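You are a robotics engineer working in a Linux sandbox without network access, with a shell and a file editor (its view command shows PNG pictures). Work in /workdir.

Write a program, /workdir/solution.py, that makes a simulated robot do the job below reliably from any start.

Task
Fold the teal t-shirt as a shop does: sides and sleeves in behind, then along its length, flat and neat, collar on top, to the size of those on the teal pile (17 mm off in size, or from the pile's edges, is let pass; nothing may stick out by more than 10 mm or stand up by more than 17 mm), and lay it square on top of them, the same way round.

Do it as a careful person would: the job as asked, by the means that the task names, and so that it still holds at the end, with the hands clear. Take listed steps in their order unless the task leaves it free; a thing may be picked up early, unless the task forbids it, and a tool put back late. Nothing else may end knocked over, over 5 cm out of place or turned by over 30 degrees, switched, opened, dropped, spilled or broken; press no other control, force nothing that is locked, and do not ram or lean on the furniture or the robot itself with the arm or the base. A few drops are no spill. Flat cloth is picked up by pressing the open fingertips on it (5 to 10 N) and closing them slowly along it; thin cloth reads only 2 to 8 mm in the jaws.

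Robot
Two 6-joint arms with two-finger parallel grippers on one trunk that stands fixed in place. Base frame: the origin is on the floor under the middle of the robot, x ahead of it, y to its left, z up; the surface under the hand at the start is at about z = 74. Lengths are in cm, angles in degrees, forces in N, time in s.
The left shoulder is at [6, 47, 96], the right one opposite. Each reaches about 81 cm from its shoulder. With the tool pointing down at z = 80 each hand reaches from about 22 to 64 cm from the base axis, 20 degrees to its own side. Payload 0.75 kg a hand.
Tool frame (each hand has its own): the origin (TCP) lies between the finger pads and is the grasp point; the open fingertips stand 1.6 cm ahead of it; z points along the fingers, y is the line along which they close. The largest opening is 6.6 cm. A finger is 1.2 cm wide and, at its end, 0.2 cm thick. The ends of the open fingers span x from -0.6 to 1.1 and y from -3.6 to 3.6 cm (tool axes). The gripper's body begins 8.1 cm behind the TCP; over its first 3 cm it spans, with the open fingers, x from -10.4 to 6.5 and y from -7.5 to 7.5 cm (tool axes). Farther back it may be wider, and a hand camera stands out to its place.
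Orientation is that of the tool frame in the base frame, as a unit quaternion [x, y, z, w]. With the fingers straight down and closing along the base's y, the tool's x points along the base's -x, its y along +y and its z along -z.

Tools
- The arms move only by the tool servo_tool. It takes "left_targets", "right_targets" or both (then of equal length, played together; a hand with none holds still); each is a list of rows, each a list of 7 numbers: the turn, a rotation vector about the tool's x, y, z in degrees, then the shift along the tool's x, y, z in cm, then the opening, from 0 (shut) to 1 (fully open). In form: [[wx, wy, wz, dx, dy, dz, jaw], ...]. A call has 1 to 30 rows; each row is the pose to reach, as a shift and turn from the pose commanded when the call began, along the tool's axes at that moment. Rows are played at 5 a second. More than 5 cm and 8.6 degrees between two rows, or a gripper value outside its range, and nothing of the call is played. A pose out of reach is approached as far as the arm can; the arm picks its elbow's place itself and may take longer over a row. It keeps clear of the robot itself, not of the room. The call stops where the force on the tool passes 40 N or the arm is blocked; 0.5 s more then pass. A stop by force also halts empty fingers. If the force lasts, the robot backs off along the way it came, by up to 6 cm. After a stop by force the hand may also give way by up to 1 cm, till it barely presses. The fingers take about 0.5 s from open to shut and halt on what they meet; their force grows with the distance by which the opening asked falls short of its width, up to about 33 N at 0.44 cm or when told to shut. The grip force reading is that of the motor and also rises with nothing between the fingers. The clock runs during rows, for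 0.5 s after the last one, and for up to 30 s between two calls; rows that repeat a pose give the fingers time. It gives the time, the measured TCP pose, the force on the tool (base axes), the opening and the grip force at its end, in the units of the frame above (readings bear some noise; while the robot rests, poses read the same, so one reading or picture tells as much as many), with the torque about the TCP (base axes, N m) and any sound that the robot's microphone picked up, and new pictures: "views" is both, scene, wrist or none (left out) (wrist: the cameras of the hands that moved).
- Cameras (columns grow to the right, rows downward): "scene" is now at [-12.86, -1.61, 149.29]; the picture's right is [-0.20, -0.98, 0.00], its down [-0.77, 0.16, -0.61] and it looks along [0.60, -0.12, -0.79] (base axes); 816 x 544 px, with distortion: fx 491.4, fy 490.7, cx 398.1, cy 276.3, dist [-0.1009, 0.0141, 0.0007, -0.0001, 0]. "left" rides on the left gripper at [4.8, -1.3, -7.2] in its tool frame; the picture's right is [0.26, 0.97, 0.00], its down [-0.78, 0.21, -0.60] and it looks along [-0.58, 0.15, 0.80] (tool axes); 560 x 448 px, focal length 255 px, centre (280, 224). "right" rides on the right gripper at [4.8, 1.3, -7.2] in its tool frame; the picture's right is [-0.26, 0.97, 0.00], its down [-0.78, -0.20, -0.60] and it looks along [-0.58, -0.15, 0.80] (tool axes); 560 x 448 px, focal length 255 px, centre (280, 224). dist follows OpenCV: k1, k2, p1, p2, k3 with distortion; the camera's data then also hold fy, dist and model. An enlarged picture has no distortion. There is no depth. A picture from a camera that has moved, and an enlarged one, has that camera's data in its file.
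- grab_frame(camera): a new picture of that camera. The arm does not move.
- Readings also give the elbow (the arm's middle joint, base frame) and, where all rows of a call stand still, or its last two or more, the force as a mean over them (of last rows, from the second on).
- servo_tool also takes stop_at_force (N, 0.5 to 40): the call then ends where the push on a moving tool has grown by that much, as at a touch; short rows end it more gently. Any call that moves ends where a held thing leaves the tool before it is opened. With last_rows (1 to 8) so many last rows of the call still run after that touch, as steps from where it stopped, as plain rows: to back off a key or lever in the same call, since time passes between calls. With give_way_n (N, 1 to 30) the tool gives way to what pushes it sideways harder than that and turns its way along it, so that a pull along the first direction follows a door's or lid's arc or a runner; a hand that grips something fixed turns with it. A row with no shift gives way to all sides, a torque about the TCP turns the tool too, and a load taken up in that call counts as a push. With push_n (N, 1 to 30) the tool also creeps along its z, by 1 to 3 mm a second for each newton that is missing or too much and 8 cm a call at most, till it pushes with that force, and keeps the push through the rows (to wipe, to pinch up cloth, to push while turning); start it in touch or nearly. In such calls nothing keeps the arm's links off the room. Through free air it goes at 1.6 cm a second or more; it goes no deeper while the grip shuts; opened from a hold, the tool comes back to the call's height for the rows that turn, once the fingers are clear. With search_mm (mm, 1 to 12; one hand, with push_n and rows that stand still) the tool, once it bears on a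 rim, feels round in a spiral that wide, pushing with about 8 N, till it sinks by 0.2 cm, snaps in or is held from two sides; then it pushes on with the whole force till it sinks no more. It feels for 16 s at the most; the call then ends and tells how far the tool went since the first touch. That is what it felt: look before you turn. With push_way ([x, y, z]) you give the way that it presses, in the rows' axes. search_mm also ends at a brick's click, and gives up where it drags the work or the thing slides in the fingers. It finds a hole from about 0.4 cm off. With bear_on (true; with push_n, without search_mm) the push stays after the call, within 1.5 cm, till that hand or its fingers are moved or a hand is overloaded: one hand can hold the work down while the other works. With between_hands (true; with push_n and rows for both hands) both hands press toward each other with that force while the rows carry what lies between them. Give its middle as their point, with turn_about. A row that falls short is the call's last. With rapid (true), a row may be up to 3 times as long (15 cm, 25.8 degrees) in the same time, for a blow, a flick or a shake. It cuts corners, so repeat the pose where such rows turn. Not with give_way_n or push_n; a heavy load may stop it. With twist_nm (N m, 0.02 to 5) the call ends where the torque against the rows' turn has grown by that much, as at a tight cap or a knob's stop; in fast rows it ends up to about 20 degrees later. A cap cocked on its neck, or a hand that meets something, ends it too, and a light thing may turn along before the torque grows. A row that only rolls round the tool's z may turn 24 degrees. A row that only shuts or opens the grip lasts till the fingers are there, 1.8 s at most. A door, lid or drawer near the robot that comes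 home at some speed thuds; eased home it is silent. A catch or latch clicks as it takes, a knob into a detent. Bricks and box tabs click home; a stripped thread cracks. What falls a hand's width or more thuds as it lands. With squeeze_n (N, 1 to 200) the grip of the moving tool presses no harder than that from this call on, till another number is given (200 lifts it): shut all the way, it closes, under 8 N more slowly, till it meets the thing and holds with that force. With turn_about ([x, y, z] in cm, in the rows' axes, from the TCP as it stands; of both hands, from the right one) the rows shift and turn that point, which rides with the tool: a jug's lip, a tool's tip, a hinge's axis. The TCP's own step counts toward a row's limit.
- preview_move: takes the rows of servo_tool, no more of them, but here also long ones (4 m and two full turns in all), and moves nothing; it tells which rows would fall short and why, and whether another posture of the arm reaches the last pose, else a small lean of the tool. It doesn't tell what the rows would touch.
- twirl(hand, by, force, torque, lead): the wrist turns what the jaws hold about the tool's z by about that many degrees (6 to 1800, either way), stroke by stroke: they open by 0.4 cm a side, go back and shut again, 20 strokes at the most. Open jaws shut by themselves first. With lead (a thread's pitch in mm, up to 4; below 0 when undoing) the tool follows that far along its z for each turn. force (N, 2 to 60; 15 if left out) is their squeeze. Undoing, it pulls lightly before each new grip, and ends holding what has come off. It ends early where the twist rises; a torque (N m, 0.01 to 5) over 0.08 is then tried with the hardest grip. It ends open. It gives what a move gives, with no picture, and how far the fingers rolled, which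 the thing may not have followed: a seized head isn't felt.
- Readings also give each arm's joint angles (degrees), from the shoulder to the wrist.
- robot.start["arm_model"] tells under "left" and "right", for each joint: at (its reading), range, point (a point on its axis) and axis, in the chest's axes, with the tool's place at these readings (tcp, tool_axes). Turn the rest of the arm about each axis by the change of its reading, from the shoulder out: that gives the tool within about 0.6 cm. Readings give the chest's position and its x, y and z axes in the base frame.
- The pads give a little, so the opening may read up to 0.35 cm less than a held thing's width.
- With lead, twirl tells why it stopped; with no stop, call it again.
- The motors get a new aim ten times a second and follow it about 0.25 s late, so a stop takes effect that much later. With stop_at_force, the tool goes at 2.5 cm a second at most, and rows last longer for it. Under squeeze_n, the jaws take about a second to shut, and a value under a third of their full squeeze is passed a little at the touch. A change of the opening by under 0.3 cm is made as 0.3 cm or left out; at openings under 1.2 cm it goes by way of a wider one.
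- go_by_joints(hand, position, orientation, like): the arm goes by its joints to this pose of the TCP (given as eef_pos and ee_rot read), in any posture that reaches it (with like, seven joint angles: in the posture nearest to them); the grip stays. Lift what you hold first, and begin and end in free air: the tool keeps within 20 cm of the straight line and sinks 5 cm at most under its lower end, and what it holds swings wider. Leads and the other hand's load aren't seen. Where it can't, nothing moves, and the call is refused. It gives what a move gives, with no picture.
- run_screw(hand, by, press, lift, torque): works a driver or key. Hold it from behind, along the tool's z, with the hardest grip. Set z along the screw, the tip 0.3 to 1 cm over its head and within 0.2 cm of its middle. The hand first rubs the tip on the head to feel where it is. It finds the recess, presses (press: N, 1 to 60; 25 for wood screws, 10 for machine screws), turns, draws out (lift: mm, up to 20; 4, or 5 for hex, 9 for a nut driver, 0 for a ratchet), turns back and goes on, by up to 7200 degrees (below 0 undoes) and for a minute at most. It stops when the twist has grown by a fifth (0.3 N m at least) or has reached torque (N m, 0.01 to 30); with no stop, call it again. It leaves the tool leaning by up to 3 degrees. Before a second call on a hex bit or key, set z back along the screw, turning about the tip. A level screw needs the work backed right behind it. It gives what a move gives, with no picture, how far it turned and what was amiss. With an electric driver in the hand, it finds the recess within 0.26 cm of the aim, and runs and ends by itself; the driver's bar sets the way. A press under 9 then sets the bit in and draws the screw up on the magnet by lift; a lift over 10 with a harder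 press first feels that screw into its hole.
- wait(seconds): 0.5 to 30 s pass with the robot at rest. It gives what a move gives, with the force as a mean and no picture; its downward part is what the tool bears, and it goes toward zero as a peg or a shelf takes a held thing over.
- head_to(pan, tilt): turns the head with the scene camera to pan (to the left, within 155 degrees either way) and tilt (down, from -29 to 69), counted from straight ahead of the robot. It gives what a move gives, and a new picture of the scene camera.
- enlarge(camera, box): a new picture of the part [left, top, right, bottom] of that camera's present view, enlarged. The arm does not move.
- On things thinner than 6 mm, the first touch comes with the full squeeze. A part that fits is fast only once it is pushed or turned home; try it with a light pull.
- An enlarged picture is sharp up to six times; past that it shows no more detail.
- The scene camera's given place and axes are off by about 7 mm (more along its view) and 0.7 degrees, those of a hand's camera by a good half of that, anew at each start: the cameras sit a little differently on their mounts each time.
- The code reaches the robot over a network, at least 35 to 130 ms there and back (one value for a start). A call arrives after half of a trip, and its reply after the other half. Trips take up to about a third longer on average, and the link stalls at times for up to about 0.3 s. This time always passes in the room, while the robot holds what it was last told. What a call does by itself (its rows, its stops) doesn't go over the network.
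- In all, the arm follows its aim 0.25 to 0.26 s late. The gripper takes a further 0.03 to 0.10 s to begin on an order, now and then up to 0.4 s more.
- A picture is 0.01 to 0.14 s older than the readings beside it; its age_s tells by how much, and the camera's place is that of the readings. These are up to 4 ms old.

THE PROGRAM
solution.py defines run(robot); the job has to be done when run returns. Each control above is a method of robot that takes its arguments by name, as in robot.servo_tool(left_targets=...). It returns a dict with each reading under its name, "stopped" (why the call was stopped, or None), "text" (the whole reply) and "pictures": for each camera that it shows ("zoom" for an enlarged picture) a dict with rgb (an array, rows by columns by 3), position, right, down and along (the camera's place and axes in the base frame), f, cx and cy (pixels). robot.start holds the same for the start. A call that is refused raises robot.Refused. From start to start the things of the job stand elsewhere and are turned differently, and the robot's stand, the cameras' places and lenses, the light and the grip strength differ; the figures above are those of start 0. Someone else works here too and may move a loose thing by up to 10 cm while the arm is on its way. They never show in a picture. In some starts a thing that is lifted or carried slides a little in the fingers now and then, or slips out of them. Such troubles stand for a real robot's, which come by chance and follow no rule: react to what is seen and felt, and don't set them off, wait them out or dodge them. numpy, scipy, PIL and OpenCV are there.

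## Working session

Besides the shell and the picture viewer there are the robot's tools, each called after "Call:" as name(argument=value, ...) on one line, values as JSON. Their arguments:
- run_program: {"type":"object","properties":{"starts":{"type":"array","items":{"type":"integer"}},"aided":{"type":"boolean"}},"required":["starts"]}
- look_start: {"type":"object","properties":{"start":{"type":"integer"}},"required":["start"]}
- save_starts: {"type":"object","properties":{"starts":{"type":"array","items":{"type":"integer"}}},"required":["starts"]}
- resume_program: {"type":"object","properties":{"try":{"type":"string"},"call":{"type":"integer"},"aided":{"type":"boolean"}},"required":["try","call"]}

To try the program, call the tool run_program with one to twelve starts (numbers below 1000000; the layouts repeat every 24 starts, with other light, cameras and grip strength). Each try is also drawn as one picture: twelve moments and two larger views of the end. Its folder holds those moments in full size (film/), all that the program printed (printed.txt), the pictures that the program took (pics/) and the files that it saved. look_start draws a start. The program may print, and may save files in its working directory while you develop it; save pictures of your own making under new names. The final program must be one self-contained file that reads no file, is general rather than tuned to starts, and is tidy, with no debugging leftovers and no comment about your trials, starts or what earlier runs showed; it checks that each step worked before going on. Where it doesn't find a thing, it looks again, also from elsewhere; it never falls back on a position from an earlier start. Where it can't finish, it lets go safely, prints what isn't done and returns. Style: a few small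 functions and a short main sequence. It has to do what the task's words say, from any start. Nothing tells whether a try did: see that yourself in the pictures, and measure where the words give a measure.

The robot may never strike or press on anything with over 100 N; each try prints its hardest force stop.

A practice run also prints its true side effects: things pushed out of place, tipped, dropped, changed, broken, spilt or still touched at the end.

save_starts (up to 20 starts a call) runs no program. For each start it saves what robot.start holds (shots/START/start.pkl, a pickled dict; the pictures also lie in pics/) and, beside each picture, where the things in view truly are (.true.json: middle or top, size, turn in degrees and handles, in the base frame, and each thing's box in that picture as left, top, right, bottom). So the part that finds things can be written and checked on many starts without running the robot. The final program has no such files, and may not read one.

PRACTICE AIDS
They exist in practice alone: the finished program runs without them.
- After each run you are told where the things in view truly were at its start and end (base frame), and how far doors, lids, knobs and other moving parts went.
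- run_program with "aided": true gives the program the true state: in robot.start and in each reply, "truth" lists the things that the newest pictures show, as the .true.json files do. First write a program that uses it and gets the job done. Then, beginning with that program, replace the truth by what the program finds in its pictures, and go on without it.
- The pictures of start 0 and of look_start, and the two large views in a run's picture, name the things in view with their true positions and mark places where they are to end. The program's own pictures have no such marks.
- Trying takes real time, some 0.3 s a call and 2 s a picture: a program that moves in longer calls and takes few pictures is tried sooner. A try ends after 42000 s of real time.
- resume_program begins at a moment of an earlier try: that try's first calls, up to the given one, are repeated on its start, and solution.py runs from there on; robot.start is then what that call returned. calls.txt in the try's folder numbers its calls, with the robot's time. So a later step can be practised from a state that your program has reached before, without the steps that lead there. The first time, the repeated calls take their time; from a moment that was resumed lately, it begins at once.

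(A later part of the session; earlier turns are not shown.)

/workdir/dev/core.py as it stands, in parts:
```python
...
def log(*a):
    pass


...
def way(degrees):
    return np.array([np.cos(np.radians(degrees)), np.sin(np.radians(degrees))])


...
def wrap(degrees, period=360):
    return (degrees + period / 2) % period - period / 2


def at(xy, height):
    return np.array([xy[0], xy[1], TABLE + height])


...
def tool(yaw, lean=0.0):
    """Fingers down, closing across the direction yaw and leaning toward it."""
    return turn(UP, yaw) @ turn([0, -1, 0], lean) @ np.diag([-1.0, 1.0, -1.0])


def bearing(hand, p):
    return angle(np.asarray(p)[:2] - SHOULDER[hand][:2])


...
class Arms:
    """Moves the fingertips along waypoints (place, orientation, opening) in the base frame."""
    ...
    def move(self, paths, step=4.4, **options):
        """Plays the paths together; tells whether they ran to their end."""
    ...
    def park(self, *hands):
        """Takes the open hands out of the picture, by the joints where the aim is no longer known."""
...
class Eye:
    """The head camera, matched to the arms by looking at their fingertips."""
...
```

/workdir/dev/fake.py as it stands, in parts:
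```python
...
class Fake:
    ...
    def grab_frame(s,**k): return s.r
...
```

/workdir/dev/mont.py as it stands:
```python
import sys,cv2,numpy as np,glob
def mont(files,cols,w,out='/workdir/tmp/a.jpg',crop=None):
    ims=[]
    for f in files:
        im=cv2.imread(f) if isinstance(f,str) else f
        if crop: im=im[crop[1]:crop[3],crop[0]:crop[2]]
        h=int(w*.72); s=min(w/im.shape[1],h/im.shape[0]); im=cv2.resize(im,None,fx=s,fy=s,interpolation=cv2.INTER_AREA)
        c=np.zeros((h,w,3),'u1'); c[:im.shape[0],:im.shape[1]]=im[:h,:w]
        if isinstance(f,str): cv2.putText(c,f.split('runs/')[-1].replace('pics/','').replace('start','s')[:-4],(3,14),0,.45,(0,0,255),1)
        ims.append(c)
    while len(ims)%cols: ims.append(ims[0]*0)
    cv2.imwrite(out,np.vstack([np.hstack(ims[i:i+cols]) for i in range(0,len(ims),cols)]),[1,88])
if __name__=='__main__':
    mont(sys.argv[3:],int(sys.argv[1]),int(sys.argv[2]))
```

View /workdir/tmp/b.jpg

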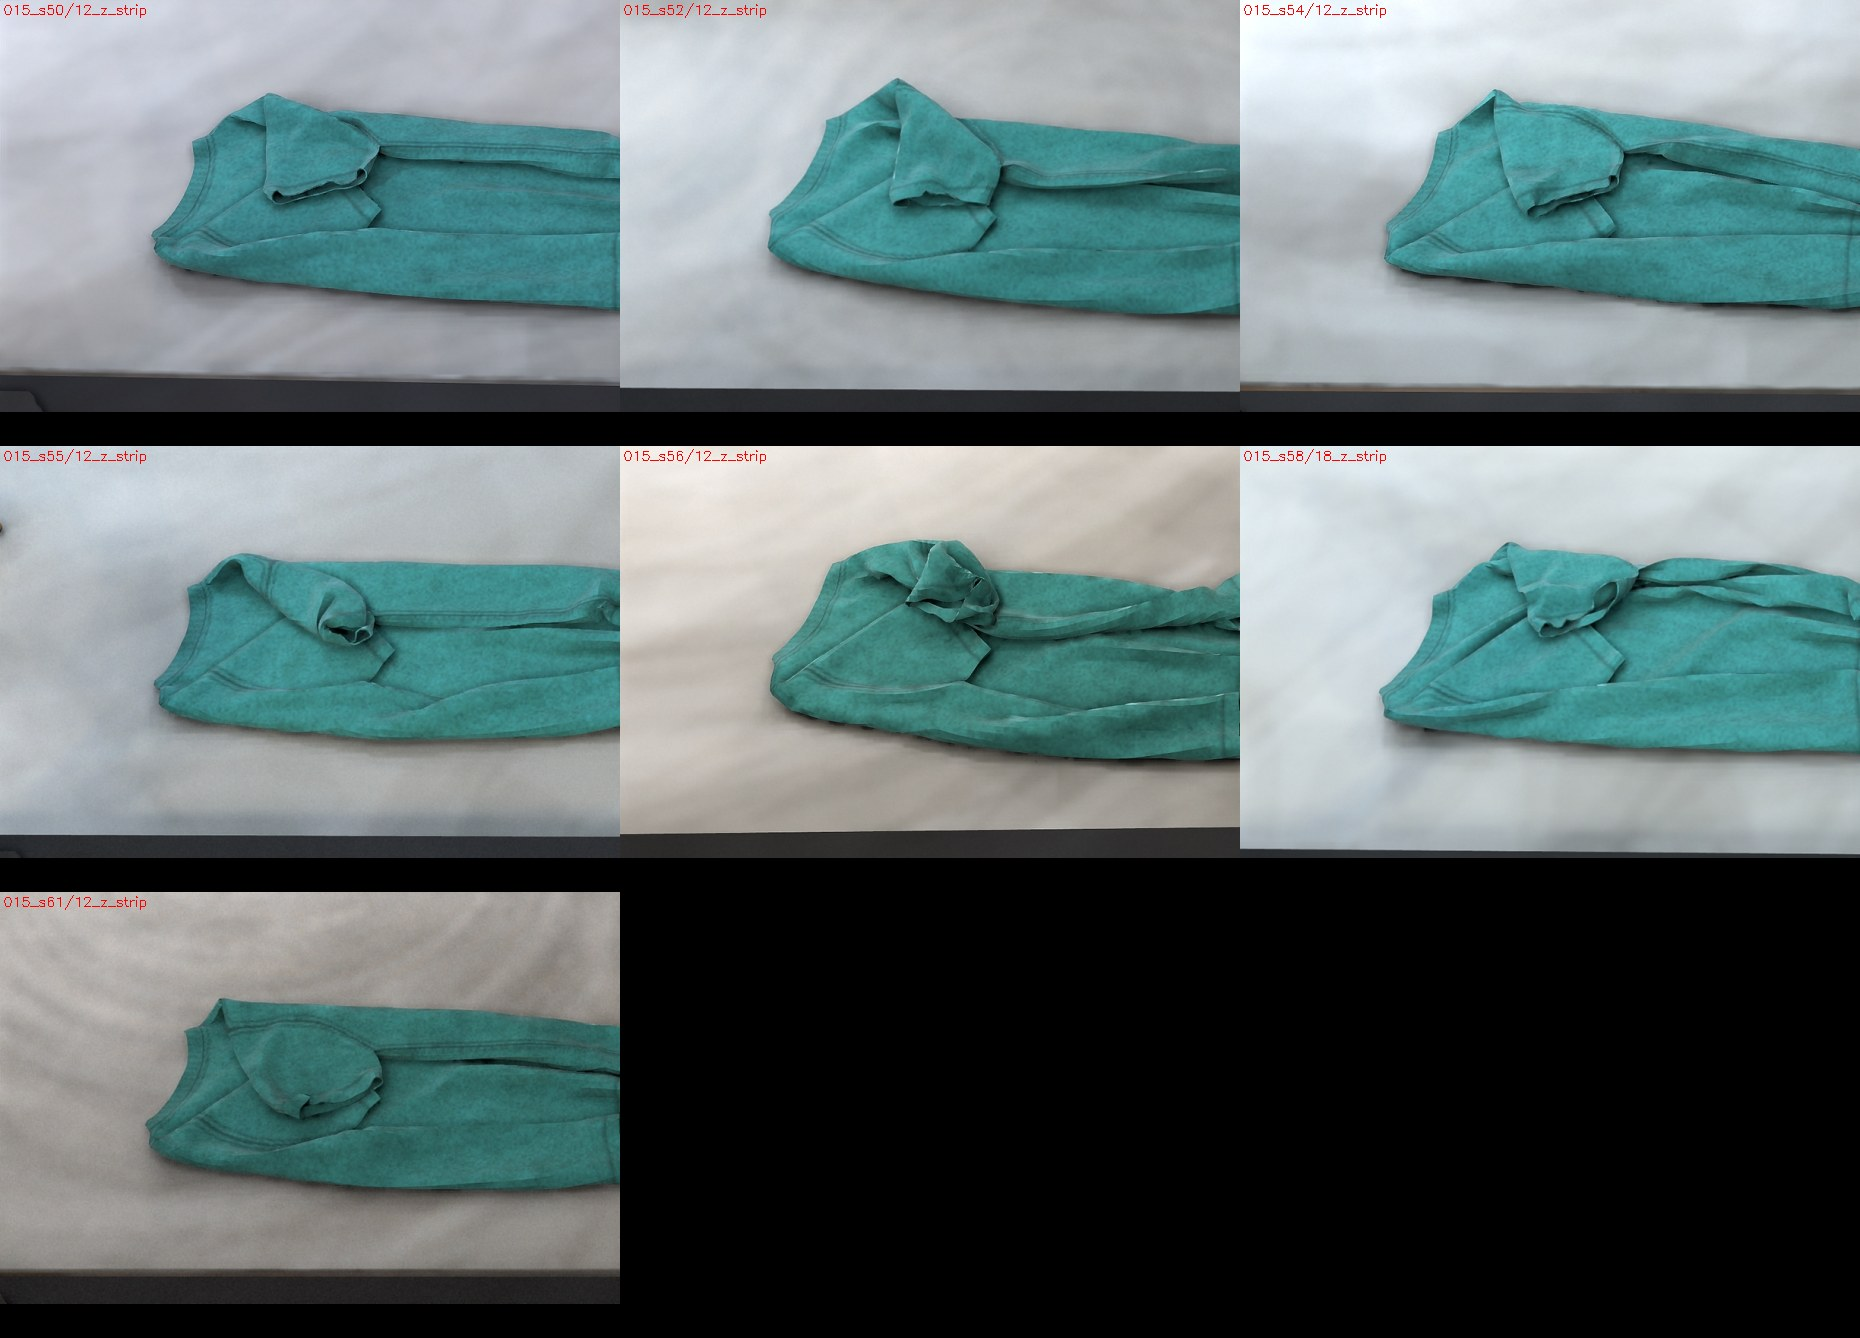

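View /workdir/tmp/a.jpg

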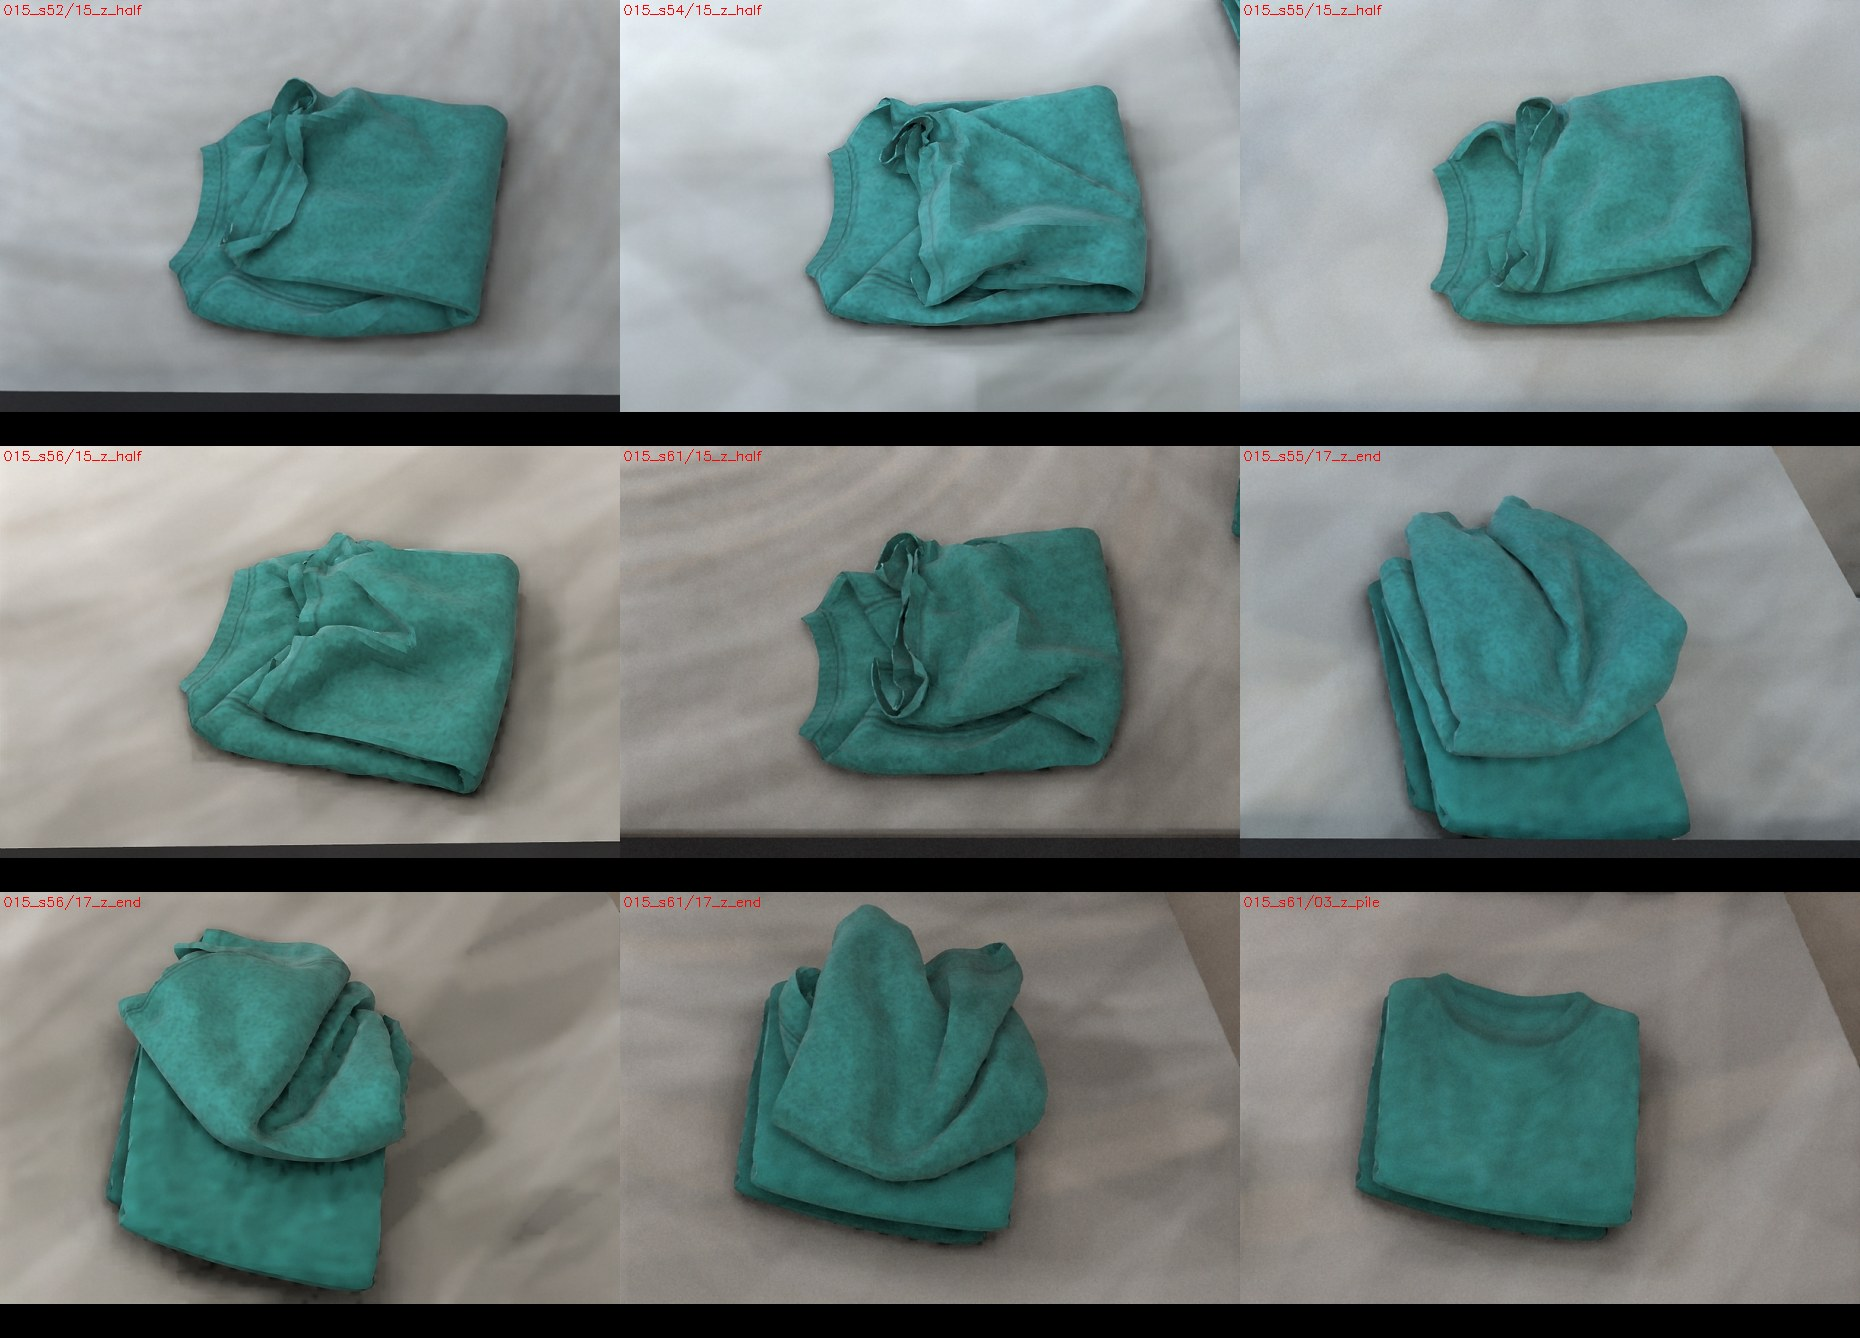

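```bash
cd /workdir; for s in 50 51 52; do echo "=== $s"; grep -B7 'MISS' runs/015_start$s/log.txt | cut -c1-230 | tail -n 27; done
```

```text
=== 50
[4112] box [41.65 43.8 ] 84.80164661871456 44.335128833095794 19.322020441093727 [20.7  44.47]
[4115] dump 12_z_strip
  t=176.1 | r [30.3  0.6  8.5] e[-0.6 -0.5 -0.2] lean13 F[-1 -2  1] o4.81 g0 | l [45.  -0.6  8.6] e[-0.1  0.3 -1.3] lean18 F[-6  8  1] o4.81 g0
  t=177.4 | r [30.3  0.6  2.3] e[-0.3  0.1 -0.1] lean13 F[0 2 2] o4.81 g0 | l [45.  -0.6  2.4] e[-0.1  0.1 -0.6] lean18 F[ 1 -2  2] o4.81 g0
  t=178.4 | r [30.7  0.6  0.2] e[-0.6  0.   0.9] lean13 F[-2 -1  7] o4.81 g0 | l [45.1 -0.7  0.6] e[-0.1  0.3 -0.2] lean18 F[-5  8  8] o4.83 g0 right hand out of reach, approached as far as the arm can: row 2 (row 2: the arm would
  t=179.9 | r [30.1  3.8  1. ] e[-0.  -3.2  0. ] lean13 F[-2 -6  9] o4.30 g0 | l [45.8  3.2  0.3] e[-0.5 -2.9  0.1] lean18 F[  3 -10  10] o4.28 g0 right hand out of reach, approached as far as the arm can: row 1 (row 1: the arm wo
  t=181.4 | r [30.5  3.   2.9] e[ 0.4 -0.6 -1. ] lean13 F[-2 -7  1] o0.00 g19 | l [45.2  1.8  3. ] e[-0.1  1.  -2.4] lean18 F[ 6 -7 -1] o0.44 g24
[4247] MISS {'right': 0.0, 'left': 0.44}
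  t=183.8 | r [30.5  3.   7.9] e[ 0.2 -1.  -3.2] lean13 F[ 0  0 -3] o3.00 g0 | l [45.2  1.8  8. ] e[-0.4  1.4 -3.3] lean18 F[ 0  1 -1] o2.94 g0
  t=187.7 | r [ 24. -64.  38.] e[-0.4  0.3 -0.6] lean0 F[-3  3 -4] o6.59 g0 | l [24. 64. 38.] e[-0.1  0.5 -0.5] lean0 F[-3 -3 -4] o6.59 g0
  t=193.5 | r [30.4  1.3  8.5] e[-0.2 -0.6 -0.3] lean13 F[-1 -2  2] o4.81 g0 | l [44.9  0.2  8.5] e[-0.3  0.4 -0.9] lean14 F[-5  8  0] o4.81 g0
  t=194.8 | r [30.4  1.3  2.3] e[-0.2 -0.3 -0.4] lean13 F[-1 -1  1] o4.81 g0 | l [44.9  0.2  2.3] e[-0.1  0.2 -0.6] lean14 F[-1  1  1] o4.81 g0
  t=195.8 | r [30.6  1.6  0.4] e[-0.4 -0.5  0.7] lean13 F[-3 -9 11] o4.81 g0 | l [45.  -0.1  0.5] e[-0.1  0.3 -0.2] lean14 F[-6  8  8] o4.83 g0 right hand out of reach, approached as far as the arm can: row 2 (row 2: the arm would
  t=197.3 | r [30.2  4.4  1. ] e[ 0.2 -2.6  0.1] lean13 F[ -4 -13  12] o4.30 g0 | l [46.   3.9  0.2] e[-0.7 -2.9  0.1] lean14 F[  4 -10  11] o4.28 g0 right hand out of reach, approached as far as the arm can: row 1 (row 1: the arm
  t=198.9 | r [30.6  3.7  2.9] e[-0.1 -0.4 -1.4] lean13 F[-1 -3  0] o0.00 g18 | l [45.3  2.5  2.9] e[-0.2  1.2 -2.5] lean14 F[ 5 -7 -1] o0.44 g24
[4472] MISS {'right': 0.0, 'left': 0.44}
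  t=200.8 | r [30.6  3.7  7.9] e[-0.3 -0.8 -3.4] lean13 F[ 0 -1 -3] o3.00 g0 | l [45.3  2.5  7.9] e[-0.6  1.5 -3.5] lean14 F[-1  1 -2] o2.94 g0
  t=204.6 | r [ 24. -64.  38.] e[-2.3  0.2 -1.3] lean0 F[-3  2 -5] o6.59 g0 | l [24. 64. 38.] e[-0.   0.3  0. ] lean0 F[-2 -2 -3] o6.59 g0
  t=210.5 | r [30.5  2.   8.5] e[-0.1 -0.6 -0.7] lean13 F[-2 -6  0] o4.81 g0 | l [45.   0.8  8.5] e[-0.7  0.7 -1. ] lean12 F[-6  8  0] o4.81 g0
  t=211.9 | r [30.5  2.   2.3] e[ 0.  -0.3 -0.4] lean13 F[0 0 2] o4.81 g0 | l [45.   0.8  2.3] e[-0.5  0.4 -0.7] lean12 F[-4  5  2] o4.81 g0
  t=213.0 | r [30.5  2.3  0.4] e[ 0.  -0.4  0.6] lean13 F[-2 -7 12] o4.81 g0 | l [45.6  0.5  0.6] e[-0.5  0.2 -0.3] lean12 F[-6  8  7] o4.83 g1 right hand out of reach, approached as far as the arm can: row 2 (row 2: the arm would
  t=214.4 | r [30.5  5.1  1. ] e[ 0.  -3.   0.1] lean13 F[ -3 -12  11] o4.30 g0 | l [46.   4.3  0.3] e[-0.2 -2.7  0.1] lean12 F[  3 -10  10] o4.26 g0 right hand out of reach, approached as far as the arm can: row 1 (row 1: the arm
  t=215.9 | r [30.7  4.4  2.9] e[-0.1 -0.3 -1.2] lean13 F[-2 -7  0] o0.00 g19 | l [45.4  3.2  2.9] e[-0.1  1.2 -2.3] lean13 F[ 5 -6  0] o0.17 g24
[4673] MISS {'right': 0.0, 'left': 0.17}
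=== 51
[3237] MISS {'right': 0.0}
--
[4058] edge -1 [-8.6 -8.7 -9.  -9.4 -9.7 -9.8 -9.8 -9.8 -9.7 -9.6 -9.4]
  t=168.3 | r [54.3 -0.4  8.8] e[-0.3 -0.3  0.1] lean30 F[-3 -3  2] o4.80 g0 | l [59.6 25.4  8.4] e[-0.1 -0.1  0. ] lean7 F[-10   2   0] o4.74 g0
  t=169.5 | r [54.3 -0.4  2.6] e[-0.   0.   0.6] lean30 F[-2 -2  2] o4.80 g0 | l [59.6 25.4  2.2] e[ 0.2 -0.2  0.5] lean7 F[ 2 -2  2] o4.74 g0
  t=170.5 | r [54.3 -0.4 -0.5] e[-0.1 -0.1  0.6] lean30 F[-6 -4  3] o4.77 g0 | l [59.3 25.6 -0.7] e[ 0.3 -0.4  0.9] lean7 F[0 0 8] o4.74 g0
  t=171.3 | r [54.3 -0.4 -1.1] e[0.1 0.1 1.2] lean30 F[-10 -10  11] o4.77 g0
  t=172.7 | r [50.7  2.4 -1.2] e[ 1.2 -0.   1.1] lean30 F[6 2 9] o0.00 g25 | l [56.1 25.3 -0.8] e[ 0.7 -0.3  1. ] lean7 F[10 -2 10] o0.38 g6
  t=173.7 | r [52.4  1.   3.2] e[-0.4 -0.3 -2.3] lean30 F[ 6  6 -2] o0.00 g25 | l [57.2 25.4  2.8] e[-0.7 -0.2 -1.1] lean7 F[-5  1 -1] o0.38 g6
[4164] MISS {'right': 0.0, 'left': 0.38}
--
  t=178.4 | r [ 24. -64.  38.] e[-0.4  0.3 -0.5] lean0 F[-2  2 -4] o6.59 g0 | l [24. 64. 38.] e[ 0.5 -0.  -1.1] lean0 F[-1  0 -3] o6.56 g0
  t=181.5 | r [53.6 -0.5  8.8] e[ 0.1 -0.5  0.1] lean28 F[-6 -6  1] o4.80 g0 | l [58.9 25.4  8.3] e[-0.5 -0.2  0.2] lean4 F[-9  4  0] o4.77 g0
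  t=182.8 | r [53.6 -0.5  2.6] e[ 0.3 -0.1  0.5] lean28 F[0 0 2] o4.80 g0 | l [58.9 25.4  2.1] e[ 0.1 -0.4  0.6] lean4 F[0 0 1] o4.77 g0
  t=183.8 | r [53.2 -0.4 -0.5] e[ 0.4 -0.1  0.6] lean28 F[-2 -2  4] o4.80 g0 | l [58.7 25.7 -0.9] e[ 0.2 -0.6  1. ] lean4 F[ 2  1 11] o4.70 g0
  t=184.6 | r [53.2 -0.4 -1. ] e[ 0.5 -0.   1.1] lean28 F[-2 -3  8] o4.80 g0
  t=186.0 | r [49.7  2.6 -1.1] e[ 2.7 -1.7  0.9] lean28 F[10 -4  8] o0.00 g26 | l [55.5 25.5 -0.9] e[ 0.8 -0.4  1.1] lean4 F[10 -3 10] o0.32 g18
  t=187.0 | r [51.7  1.   3.2] e[-0.6 -0.4 -2.5] lean28 F[ 2  3 -2] o0.00 g26 | l [56.5 25.4  2.7] e[-0.5 -0.1 -1. ] lean4 F[-5  1 -1] o0.29 g34
[4320] MISS {'right': 0.0, 'left': 0.29}
  t=192.0 | r [51.7  1.   8.2] e[-0.5 -0.4 -2.6] lean28 F[-1  0 -3] o3.01 g0 | l [56.5 25.4  7.7] e[-0.7 -0.  -2. ] lean4 F[-1  0 -3] o2.98 g0
  t=195.0 | r [ 24. -64.  38.] e[-0.6  0.3 -0.5] lean0 F[-2  2 -4] o6.59 g0 | l [24. 64. 38.] e[-0.3  0.1 -1. ] lean0 F[ 0 -1 -3] o6.59 g0
  t=198.3 | r [53.1 -0.1  8.8] e[-0.1 -0.1  0.2] lean28 F[-4 -4  1] o4.80 g0 | l [58.2 25.4  8.3] e[ 0.  -0.3  0. ] lean3 F[-7  3  1] o4.80 g0
  t=199.8 | r [53.1 -0.1  2.6] e[0.  0.1 0.7] lean28 F[2 1 3] o4.80 g0 | l [58.2 25.4  2.1] e[ 0.2 -0.4  0.5] lean3 F[ 2 -1  3] o4.80 g0
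  t=200.8 | r [53.  -0.2 -0.6] e[-0.1  0.   0.6] lean28 F[-9 -9  6] o4.80 g0 | l [57.9 25.7 -0.7] e[ 0.2 -0.6  0.9] lean3 F[ 2 -1 11] o4.74 g0
  t=202.5 | r [49.3  2.3 -0.7] e[ 0.9 -0.   0.5] lean28 F[8 4 6] o0.00 g24 | l [54.7 25.5 -0.8] e[ 0.7 -0.4  1. ] lean3 F[ 9 -2 10] o0.35 g20
  t=203.5 | r [51.   1.1  3.2] e[-0.6 -0.4 -2.7] lean28 F[ 2  2 -2] o0.00 g25 | l [55.8 25.4  2.7] e[-0.5 -0.3 -0.9] lean3 F[-5  1 -1] o0.35 g21
[4530] MISS {'right': 0.0, 'left': 0.35}
=== 52
--
  t=230.5 | r [27.3  0.4  8.8] e[ -0.3 -12.7   8.9] lean18 F[3 4 0] o5.16 g0 | l [44. -2.  9.] e[-3.5 12.8  8.4] lean25 F[ 3 -4  1] o5.21 g0 left hand out of reach, approached as far as the arm can: row 10 (row 10: the arm would m
  t=232.0 | r [27.3  0.4  2.6] e[-0.1 -3.9  7. ] lean18 F[-1 -4  2] o5.16 g0 | l [44.  -2.   2.8] e[-1.4  4.5  7.8] lean25 F[-4  7  0] o5.21 g0 left hand out of reach, approached as far as the arm can: row 4 (row 4: the arm would 
  t=232.8 | r [27.3  0.4  0.3] e[-0.1 -3.9  9.2] lean18 F[-1 -2 -1] o5.16 g0 | l [44.  -2.   0.3] e[-1.4  4.4 10.3] lean25 F[ 3 -4 -1] o5.21 g0 left hand out of reach, approached as far as the arm can: row 1 (row 1: the arm would 
  t=233.7 | r [27.2 -3.5  9. ] e[0.  0.2 0.6] lean17 F[0 2 1] o5.16 g0 | l [42.6  2.4  9.8] e[ 0.  -0.2  0.6] lean24 F[ 2 -2  1] o5.21 g0 stops so far: 6
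  t=234.5 | r [27.2 -3.5  8.4] e[0.1 0.3 1. ] lean17 F[0 0 2] o5.16 g0 | l [42.6  2.4  9. ] e[ 0.1 -0.2  1. ] lean24 F[ 0 -1  1] o5.21 g0 stops so far: 6
  t=236.0 | r [27.4 -0.1  8.2] e[ 0.1 -0.1  0.5] lean17 F[-1 -6  0] o0.00 g26 | l [43.8  6.2  8.8] e[-0.2  0.1 -1.2] lean24 F[ 4 -6 -2] o0.00 g23 stops so far: 6
  t=236.9 | r [27.6  3.   3. ] e[-0.  -2.3  3.6] lean17 F[-2 -6  0] o0.00 g25 | l [44.4  0.6  3.1] e[-0.6  4.8  4.9] lean24 F[-3  6  1] o0.00 g23 left hand out of reach, approached as far as the arm can: row 1 (row 1: the arm woul
[5036] MISS {'right': 0.0, 'left': 0.0}
--
  t=248.5 | r [27.4  1.1  8.8] e[-0.2 -4.5  5.9] lean18 F[-2 -6  0] o5.21 g0 | l [44.1 -1.3  8.9] e[-1.4  4.4  5.7] lean23 F[-4  7 -1] o5.21 g0 left hand out of reach, approached as far as the arm can: row 10 (row 10: the arm woul
  t=249.4 | r [27.4  1.1  2.6] e[-0.  -3.3  9.2] lean18 F[-2 -6  1] o5.21 g0 | l [44.1 -1.3  2.7] e[-1.4  4.2 11.5] lean23 F[-4  7  0] o5.21 g0 left hand out of reach, approached as far as the arm can: row 1 (row 1: the arm would 
  t=250.4 | r [27.4  1.1  0.3] e[-0.1 -2.4  8.9] lean18 F[-2 -5  1] o5.21 g0 | l [44.1 -1.3  0.3] e[-1.2  3.7 11.9] lean23 F[-4  7  0] o5.21 g0 left hand out of reach, approached as far as the arm can: row 2 (row 2: the arm would 
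  t=251.3 | r [27.3 -1.4  8.6] e[0.  0.2 0. ] lean17 F[-1 -3  1] o5.21 g0 | l [42.8  2.4 11.4] e[ 0.2 -0.3  0.6] lean22 F[ 1 -2  2] o5.21 g0 stops so far: 6
  t=252.2 | r [27.3 -1.4  8. ] e[0.1 0.4 0.2] lean17 F[0 0 3] o5.21 g0 | l [42.8  2.4 10.8] e[ 0.2 -0.3  0.6] lean22 F[ 1 -2  2] o5.21 g0 stops so far: 6
  t=253.7 | r [27.4  2.   7.8] e[ 0.1  0.2 -0.1] lean17 F[-2 -7 -1] o0.00 g26 | l [44.   6.2 10.6] e[-0.3 -0.  -1.7] lean22 F[ 5 -7 -2] o0.00 g25 the left wrist leant on something, up to 4 N stops so far: 6
  t=255.1 | r [27.6  3.6  3. ] e[ 0.2  0.1 -0.8] lean17 F[-1 -6  0] o0.00 g26 | l [44.5  1.3  3.1] e[ 0.1  0.3 -0.4] lean22 F[-4  6  1] o0.00 g25 stops so far: 6
[5101] MISS {'right': 0.0, 'left': 0.0}
--
  t=271.5 | r [27.4  1.8  8.8] e[ -0.3 -12.7   8.9] lean18 F[2 4 0] o5.21 g0 | l [44.3 -0.6  8.9] e[-3.1 11.8  8.7] lean23 F[ 3 -4  0] o5.21 g0 left hand out of reach, approached as far as the arm can: row 9 (row 9: the arm would 
  t=273.2 | r [27.4  1.8  2.6] e[-0.2 -2.9  6.3] lean18 F[-2 -4  1] o5.21 g0 | l [44.3 -0.6  2.7] e[-0.8  3.6  7.3] lean23 F[-4  8 -1] o5.21 g0 left hand out of reach, approached as far as the arm can: row 4 (row 4: the arm would 
  t=274.1 | r [27.4  1.8  0.3] e[-0.1 -2.5  7.1] lean18 F[-1 -5  2] o5.21 g0 | l [44.3 -0.6  0.3] e[-0.9  3.3  9.4] lean23 F[-4  7  0] o5.21 g0 left hand out of reach, approached as far as the arm can: row 1 (row 1: the arm would 
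  t=274.9 | r [27.4 -0.7  6.9] e[0.  0.2 0.1] lean17 F[-1 -4  1] o5.21 g0 | l [43.4  2.7  8.9] e[ 0.1 -0.1  0.3] lean23 F[-1  3  1] o5.21 g0 stops so far: 7
  t=275.8 | r [27.4 -0.7  6.3] e[0.  0.2 0.1] lean17 F[-1 -3  0] o5.21 g0 | l [43.4  2.7  8.2] e[ 0.3 -0.2  0.3] lean23 F[-2  3  0] o5.21 g0 stops so far: 7
  t=277.3 | r [27.5  2.7  6.1] e[ 0.   0.3 -0. ] lean17 F[-3 -7  0] o0.00 g26 | l [44.2  6.5  8. ] e[-0.2  0.1 -1.7] lean23 F[ 4 -6 -2] o0.00 g26 the left wrist leant on something, up to 4 N stops so far: 7
  t=278.3 | r [27.7  4.3  3. ] e[ 0.2  0.1 -1.4] lean17 F[-1 -7  2] o0.00 g26 | l [44.6  2.   3.1] e[0.  1.9 1.4] lean23 F[-5  7  1] o0.00 g26 left hand out of reach, approached as far as the arm can: row 2 (row 2: the arm would m
[5297] MISS {'right': 0.0, 'left': 0.0}
```

```bash
cd /workdir; for s in 50 51 52 54 61; do ls runs/015_start$s/pics/*right.png | tail -n 7 | xargs -n1 basename | tr '\n' ' '; echo; done
```

```text
101_right.png 102_right.png 103_right.png 116_right.png 127_right.png 137_right.png 148_right.png 
055_right.png 082_right.png 092_right.png 115_right.png 124_right.png 133_right.png 140_right.png 
119_right.png 132_right.png 135_right.png 150_right.png 163_right.png 175_right.png 185_right.png 
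104_right.png 119_right.png 122_right.png 137_right.png 150_right.png 162_right.png 172_right.png 
116_right.png 127_right.png 130_right.png 143_right.png 144_right.png 145_right.png 152_right.png 
```

```bash
cd /workdir; cat runs/015_start*/log.txt | grep -o '\(left\|right\) hand out of reach.*' | sed 's/[0-9.]\+/N/g' | cut -c1-420 | sort | uniq -c | sort -rn | head -20; echo; grep 'out of reach' runs/015_start50/log.txt | head -3 | cut -c150-900; echo;  grep 'out of reach' runs/015_start52/log.txt | cut -c1-700 | head -5; for s in 55 56 58 61; do echo == $s; grep -n -i 'stopped\|force\|leant\|left the' runs/015_start$s/log.txt | cut -c1-420; done
```

```text
     29 right hand out of reach, approached as far as the arm can: row N (row N: the arm would meet the robot's body; short by N cm and N degrees)
     14 left hand out of reach, approached as far as the arm can: row N (row N: the arm would meet the other arm; short by N cm and N degrees)
     10 left hand out of reach, approached as far as the arm can: row N (row N: joint N at its end (N is at the shoulder); short by N cm and N degrees)
      5 right hand out of reach, approached as far as the arm can: row N (row N: the arm would meet the other arm; short by N cm and N degrees) stops so far: N
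      5 left hand out of reach, approached as far as the arm can: row N (row N: the arm would meet the other arm; short by N cm and N degrees) stops so far: N
      3 right hand out of reach, approached as far as the arm can: row N (row N: the arm would meet the other arm; short by N cm and N degrees)
      3 left hand out of reach, approached as far as the arm can: row N (row N: the arm would meet the other arm; short by N cm and N degrees) right hand out of reach, approached as far as the arm can: row N (row N: the arm would meet the other arm; short by N cm and N degrees) stops so far: N stopped in row N (left hand): the arm was blocked (arm near the other arm); the commanded pose is now the measured one
      2 left hand out of reach, approached as far as the arm can: row N (row N: the arm would meet the other arm; short by N cm and N degrees) the left forearm leant on something, up to N N
      2 left hand out of reach, approached as far as the arm can: row N (row N: the arm would meet the other arm; short by N cm and N degrees) right hand out of reach, approached as far as the arm can: row N (row N: the arm would meet the other arm; short by N cm and N degrees) stops so far: N
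      1 right hand out of reach, approached as far as the arm can: row N (row N: the arm would meet the robot's body; short by N cm and N degrees) stops so far: N
      1 right hand out of reach, approached as far as the arm can: row N (row N: the arm would meet the other arm; short by N cm and N degrees) the left forearm leant on something, up to N N
      1 left hand out of reach, approached as far as the arm can: row N (row N: the arm would meet the other arm; short by N cm and N degrees) the right wrist leant on something, up to N N stops so far: N
      1 left hand out of reach, approached as far as the arm can: row N (row N: the arm would meet the other arm; short by N cm and N degrees) the right wrist leant on something, up to N N
      1 left hand out of reach, approached as far as the arm can: row N (row N: the arm would meet the other arm; short by N cm and N degrees) the right forearm leant on something, up to N N stops so far: N stopped in row N (right hand): the arm was blocked (forearm on the other arm); the commanded pose is now the measured one
      1 left hand out of reach, approached as far as the arm can: row N (row N: the arm would meet the other arm; short by N cm and N degrees) the right forearm leant on something, up to N N stops so far: N
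      1 left hand out of reach, approached as far as the arm can: row N (row N: the arm would meet the other arm; short by N cm and N degrees) the left wrist leant on something, up to N N stops so far: N
      1 left hand out of reach, approached as far as the arm can: row N (row N: the arm would meet the other arm; short by N cm and N degrees) right hand out of reach, approached as far as the arm can: row N (row N: the arm would meet the other arm; short by N cm and N degrees)

t of reach, approached as far as the arm can: row 6 (row 6: joint 6 at its end (1 is at the shoulder); short by 1.0 cm and 3.0 degrees)
hand out of reach, approached as far as the arm can: row 4 (row 4: joint 6 at its end (1 is at the shoulder); short by 0.9 cm and 1.0 degrees)
 hand out of reach, approached as far as the arm can: row 2 (row 2: the arm would meet the robot's body; short by 0.9 cm and 0.0 degrees)

  t=161.5 | r [45.3  0.7  1.6] e[ 0.3 -0.4 -0.9] lean25 F[6 8 2] o0.22 g33 | l [39.7 29.1  1.6] e[ 1.2 -0.2  2.7] lean17 F[1 0 2] o0.24 g33 left hand out of reach, approached as far as the arm can: row 9 (row 9: joint 6 at its end (1 is at the shoulder); short by 2.0 cm and 3.0 degrees)
  t=164.1 | r [42.6  0.4  5.7] e[-0.1 -0.  -4.7] lean25 F[6 9 0] o3.00 g0 | l [37.8 28.9  9.3] e[ 0.5  0.4 -5.5] lean18 F[ 4 -2 -2] o2.93 g0 left hand out of reach, approached as far as the arm can: row 4 (row 4: joint 6 at its end (1 is at the shoulder); short by 1.0 cm and 1.0 degrees)
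  t=175.8 | r [29.  -0.6  2.3] e[ 0.6 -0.7  4.3] lean10 F[2 3 0] o4.80 g0 | l [43.1 -3.2  2.5] e[0.1 1.3 4.7] lean20 F[ 5 -8 -1] o4.80 g0 left hand out of reach, approached as far as the arm can: row 3 (row 3: the arm would meet the other arm; short by 0.9 cm and 0.0 degrees) the right forearm leant on something, up to 14 N stops so far: 2 stopped in row 4 (right hand): the arm was blocked (forearm on the other arm); the commanded pose is now the measured one
  t=177.1 | r [29.  -0.6 -0. ] e[ 1.2 -0.4  4.4] lean10 F[ 0 -6  3] o4.80 g0 | l [43.1 -3.2 -0. ] e[0.8 1.3 4.8] lean20 F[-7 12  0] o4.80 g0 left hand out of reach, approached as far as the arm can: row 3 (row 3: the arm would meet the other arm; short by 1.1 cm and 0.0 degrees) the right forearm leant on something, up to 19 N stops so far: 2
  t=188.2 | r [29.4  1.8  7.8] e[-1.6 -0.2 -5.3] lean11 F[ 1  3 -3] o3.00 g0 | l [43.6 -0.9  8. ] e[-1.2 -0.4 -2. ] lean21 F[ 0  1 -2] o3.00 g0 right hand out of reach, approached as far as the arm can: row 5 (row 5: the arm would meet the other arm; short by 2.3 cm and 0.0 degrees) stops so far: 2
== 55
== 56
107:  t=174.2 | r [28.5 -0.5  8.4] e[-0.4 -0.2  4.6] lean9 F[-1 -4 -1] o4.80 g0 | l [42.8 -2.8  8.6] e[-0.6  1.1  4.5] lean18 F[-5  6 -2] o4.77 g0 left hand out of reach, approached as far as the arm can: row 14 (row 14: the arm would meet the other arm; short by 1.1 cm and 1.0 degrees) the right wrist leant on something, up to 4 N
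108:  t=175.7 | r [28.5 -0.5  2.2] e[0.1 0.2 0.1] lean9 F[0 1 2] o4.80 g0 | l [42.8 -2.8  2.4] e[ 0.3 -0.2  0.5] lean18 F[ 0 -2  1] o4.77 g0 the right wrist leant on something, up to 4 N
131:  t=205.2 | r [36.4  5.7  0.3] e[-0.2 -4.2  0.7] lean12 F[5 9 5] o4.12 g0 stops so far: 1, the hardest at 50 N stopped in row 3 (right hand): the force on the tool passed its limit at 50 N (the readings are from after the stop); the commanded pose is now the measured one
== 58
== 61
108:  t=172.1 | r [31.4 -0.3  2.3] e[0.2 0.2 2.9] lean14 F[0 0 0] o4.80 g0 | l [45.4 -1.8  2.5] e[ 0.4 -0.   4.2] lean24 F[-2  4  2] o4.80 g0 left hand out of reach, approached as far as the arm can: row 2 (row 2: the arm would meet the other arm; short by 0.5 cm and 0.0 degrees) the left forearm leant on something, up to 8 N
109:  t=172.9 | r [31.4 -0.3  0. ] e[0.2 0.3 4.3] lean14 F[2 1 2] o4.80 g0 | l [45.4 -1.8  0. ] e[ 0.3 -0.   5.5] lean24 F[ 0 -2  2] o4.80 g0 left hand out of reach, approached as far as the arm can: row 1 (row 1: the arm would meet the other arm; short by 1.1 cm and 0.0 degrees) the left forearm leant on something, up to 8 N
111:  t=174.4 | r [31.6 -0.   3.2] e[-0.1  0.   0.1] lean15 F[1 2 2] o4.80 g0 | l [45.7 -1.8  4.3] e[-0.1  0.1 -0. ] lean25 F[ 1 -2  2] o4.80 g0 the left forearm leant on something, up to 5 N
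112:  t=175.9 | r [31.6  3.2  3.2] e[ 0.4 -0.9 -0.6] lean15 F[ -3 -10   1] o0.00 g24 | l [46.4  1.8  4.2] e[-0.7  0.8 -2.4] lean25 F[ 5 -6 -2] o0.00 g26 the left forearm leant on something, up to 8 N
113:  t=177.1 | r [31.5  2.1  2.9] e[-0.3 -0.4 -1.9] lean15 F[3 5 0] o0.00 g24 | l [45.5  0.6  3.1] e[-0.6  0.6 -1.2] lean25 F[-2  4  0] o0.00 g26 the right wrist leant on something, up to 9 N
115:  t=178.9 | r [31.5  2.1  7.9] e[-0.5 -1.1 -3.1] lean15 F[-1 -1 -4] o3.01 g0 | l [45.5  0.6  8.1] e[-0.7  0.8 -3. ] lean25 F[-1  2 -2] o3.01 g0 the right wrist leant on something, up to 5 N
116:  t=179.7 | r [ 24. -64.  38.] e[  7.2  65.3 -30.3] lean0 F[ 0 -1 -3] o6.59 g0 | l [24. 64. 38.] e[ 21.  -62.8 -28.3] lean0 F[ 0  0 -3] o6.59 g0 right hand out of reach, approached as far as the arm can: row 1 (row 1: the arm would meet the other arm; short by 2.9 cm and 0.0 degrees) the left forearm leant on something, up to 10 N
141:  t=216.1 | r [37.   2.8  0.2] e[ 0.7 -3.1  0.1] lean12 F[6 9 3] o1.73 g0 stops so far: 1, the hardest at 40 N stopped in row 3 (right hand): the force on the tool passed its limit at 40 N (the readings are from after the stop); the commanded pose is now the measured one
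```

```bash
cd /workdir; python3 dev/mont.py 4 470 runs/015_start51/pics/{082,092,115,124,133}_right.png runs/015_start55/pics/{130_right,131_right,131_scene,132_right,132_scene}.png $(ls runs/015_start56/pics/*scene.png | tail -2) $(ls runs/015_start61/pics/*scene.png | tail -2) runs/015_start55/pics/{115,117}_scene.png
```

```text
(no output)
```

View /workdir/tmp/a.jpg

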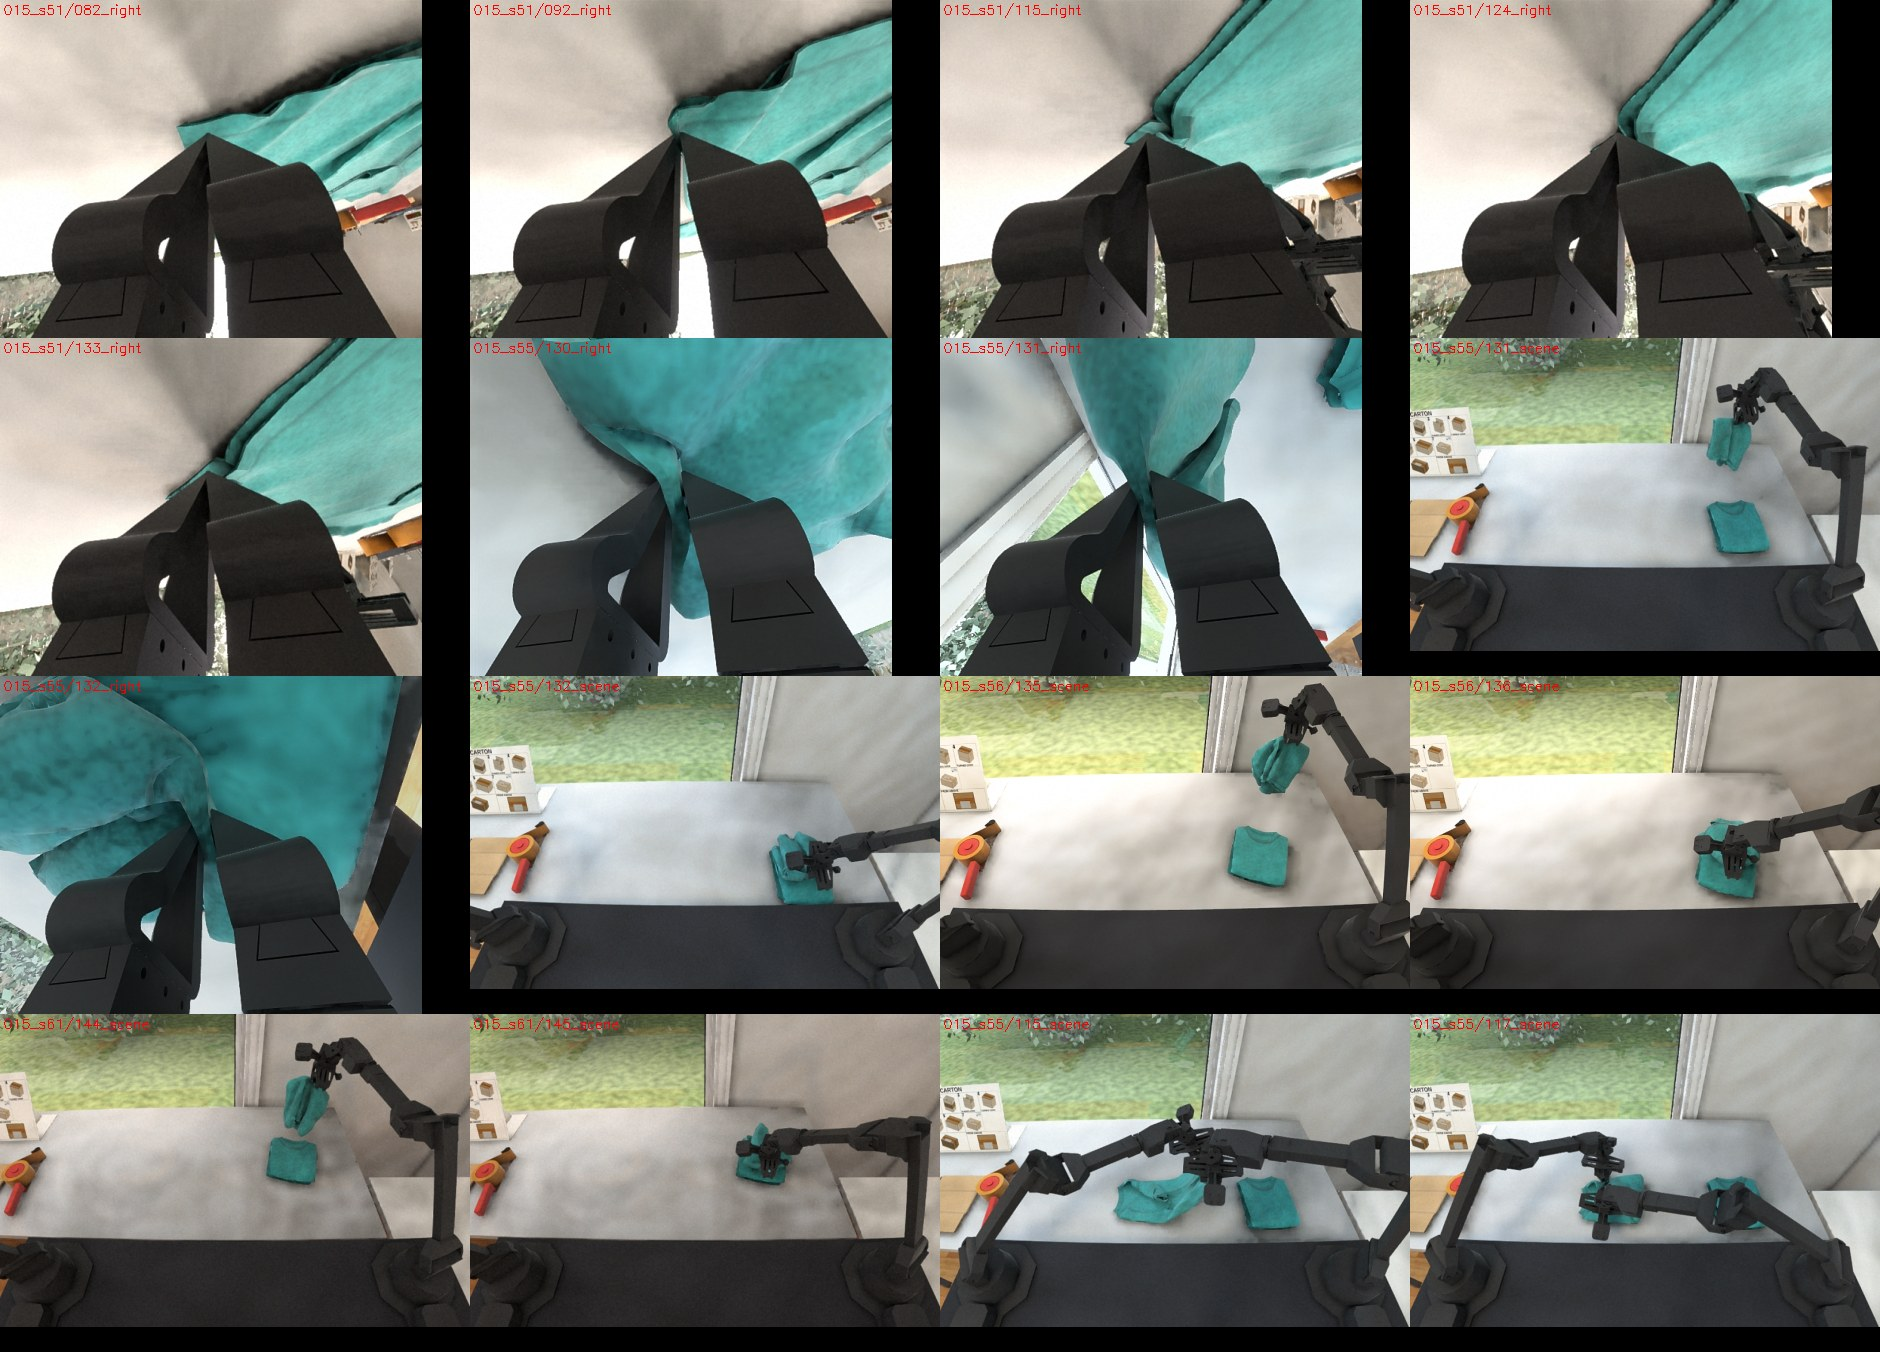

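```bash
cd /workdir
cat > solution.py <<'E'
import sys; sys.path.insert(0,'/workdir/dev')
from hooks import *
from core import *
from hooks import log, dump
def piles(rep): return sorted([t for t in rep.get('truth',[]) if 'folded' in t['name']],key=lambda t:t['centre'][2])
def show(robot,tag):
    r=robot.grab_frame(camera='scene'); ts=piles(r); log(tag,[(t['centre'],t['yaw']) for t in ts]); return ts
def run(robot):
    arms=Arms(robot); arms.park('left','right'); eye=Eye(robot)
    ts=show(robot,'start'); log(ts[-1]); t=ts[-1]; c=np.array(t['centre'][:2]); h=t['yaw']+90
    for d,half,dist in ((h+90,9.45,12),(h-90,9.45,12)):
        a=c-(half+3)*way(d); b=c+(dist-half)*way(d)
        R=tool(d+wrap(0,180) if abs(wrap(d-bearing('right',a)))<150 else d+180)
        arms.move({'right':[(at(a,15),R,1),(at(a,1.3),R,1)]},step=6)
        arms.move({'right':[(at(b,1.3),R,1)]},step=2.5,views='both')
        arms.move({'right':[(at(b-2*way(d),1.3),R,1),(at(b-2*way(d),14),R,1)]}); arms.park('right')
        ts=show(robot,'pushed'); t=ts[-1]; c=np.array(t['centre'][:2])
E
```

```text
(no output)
```

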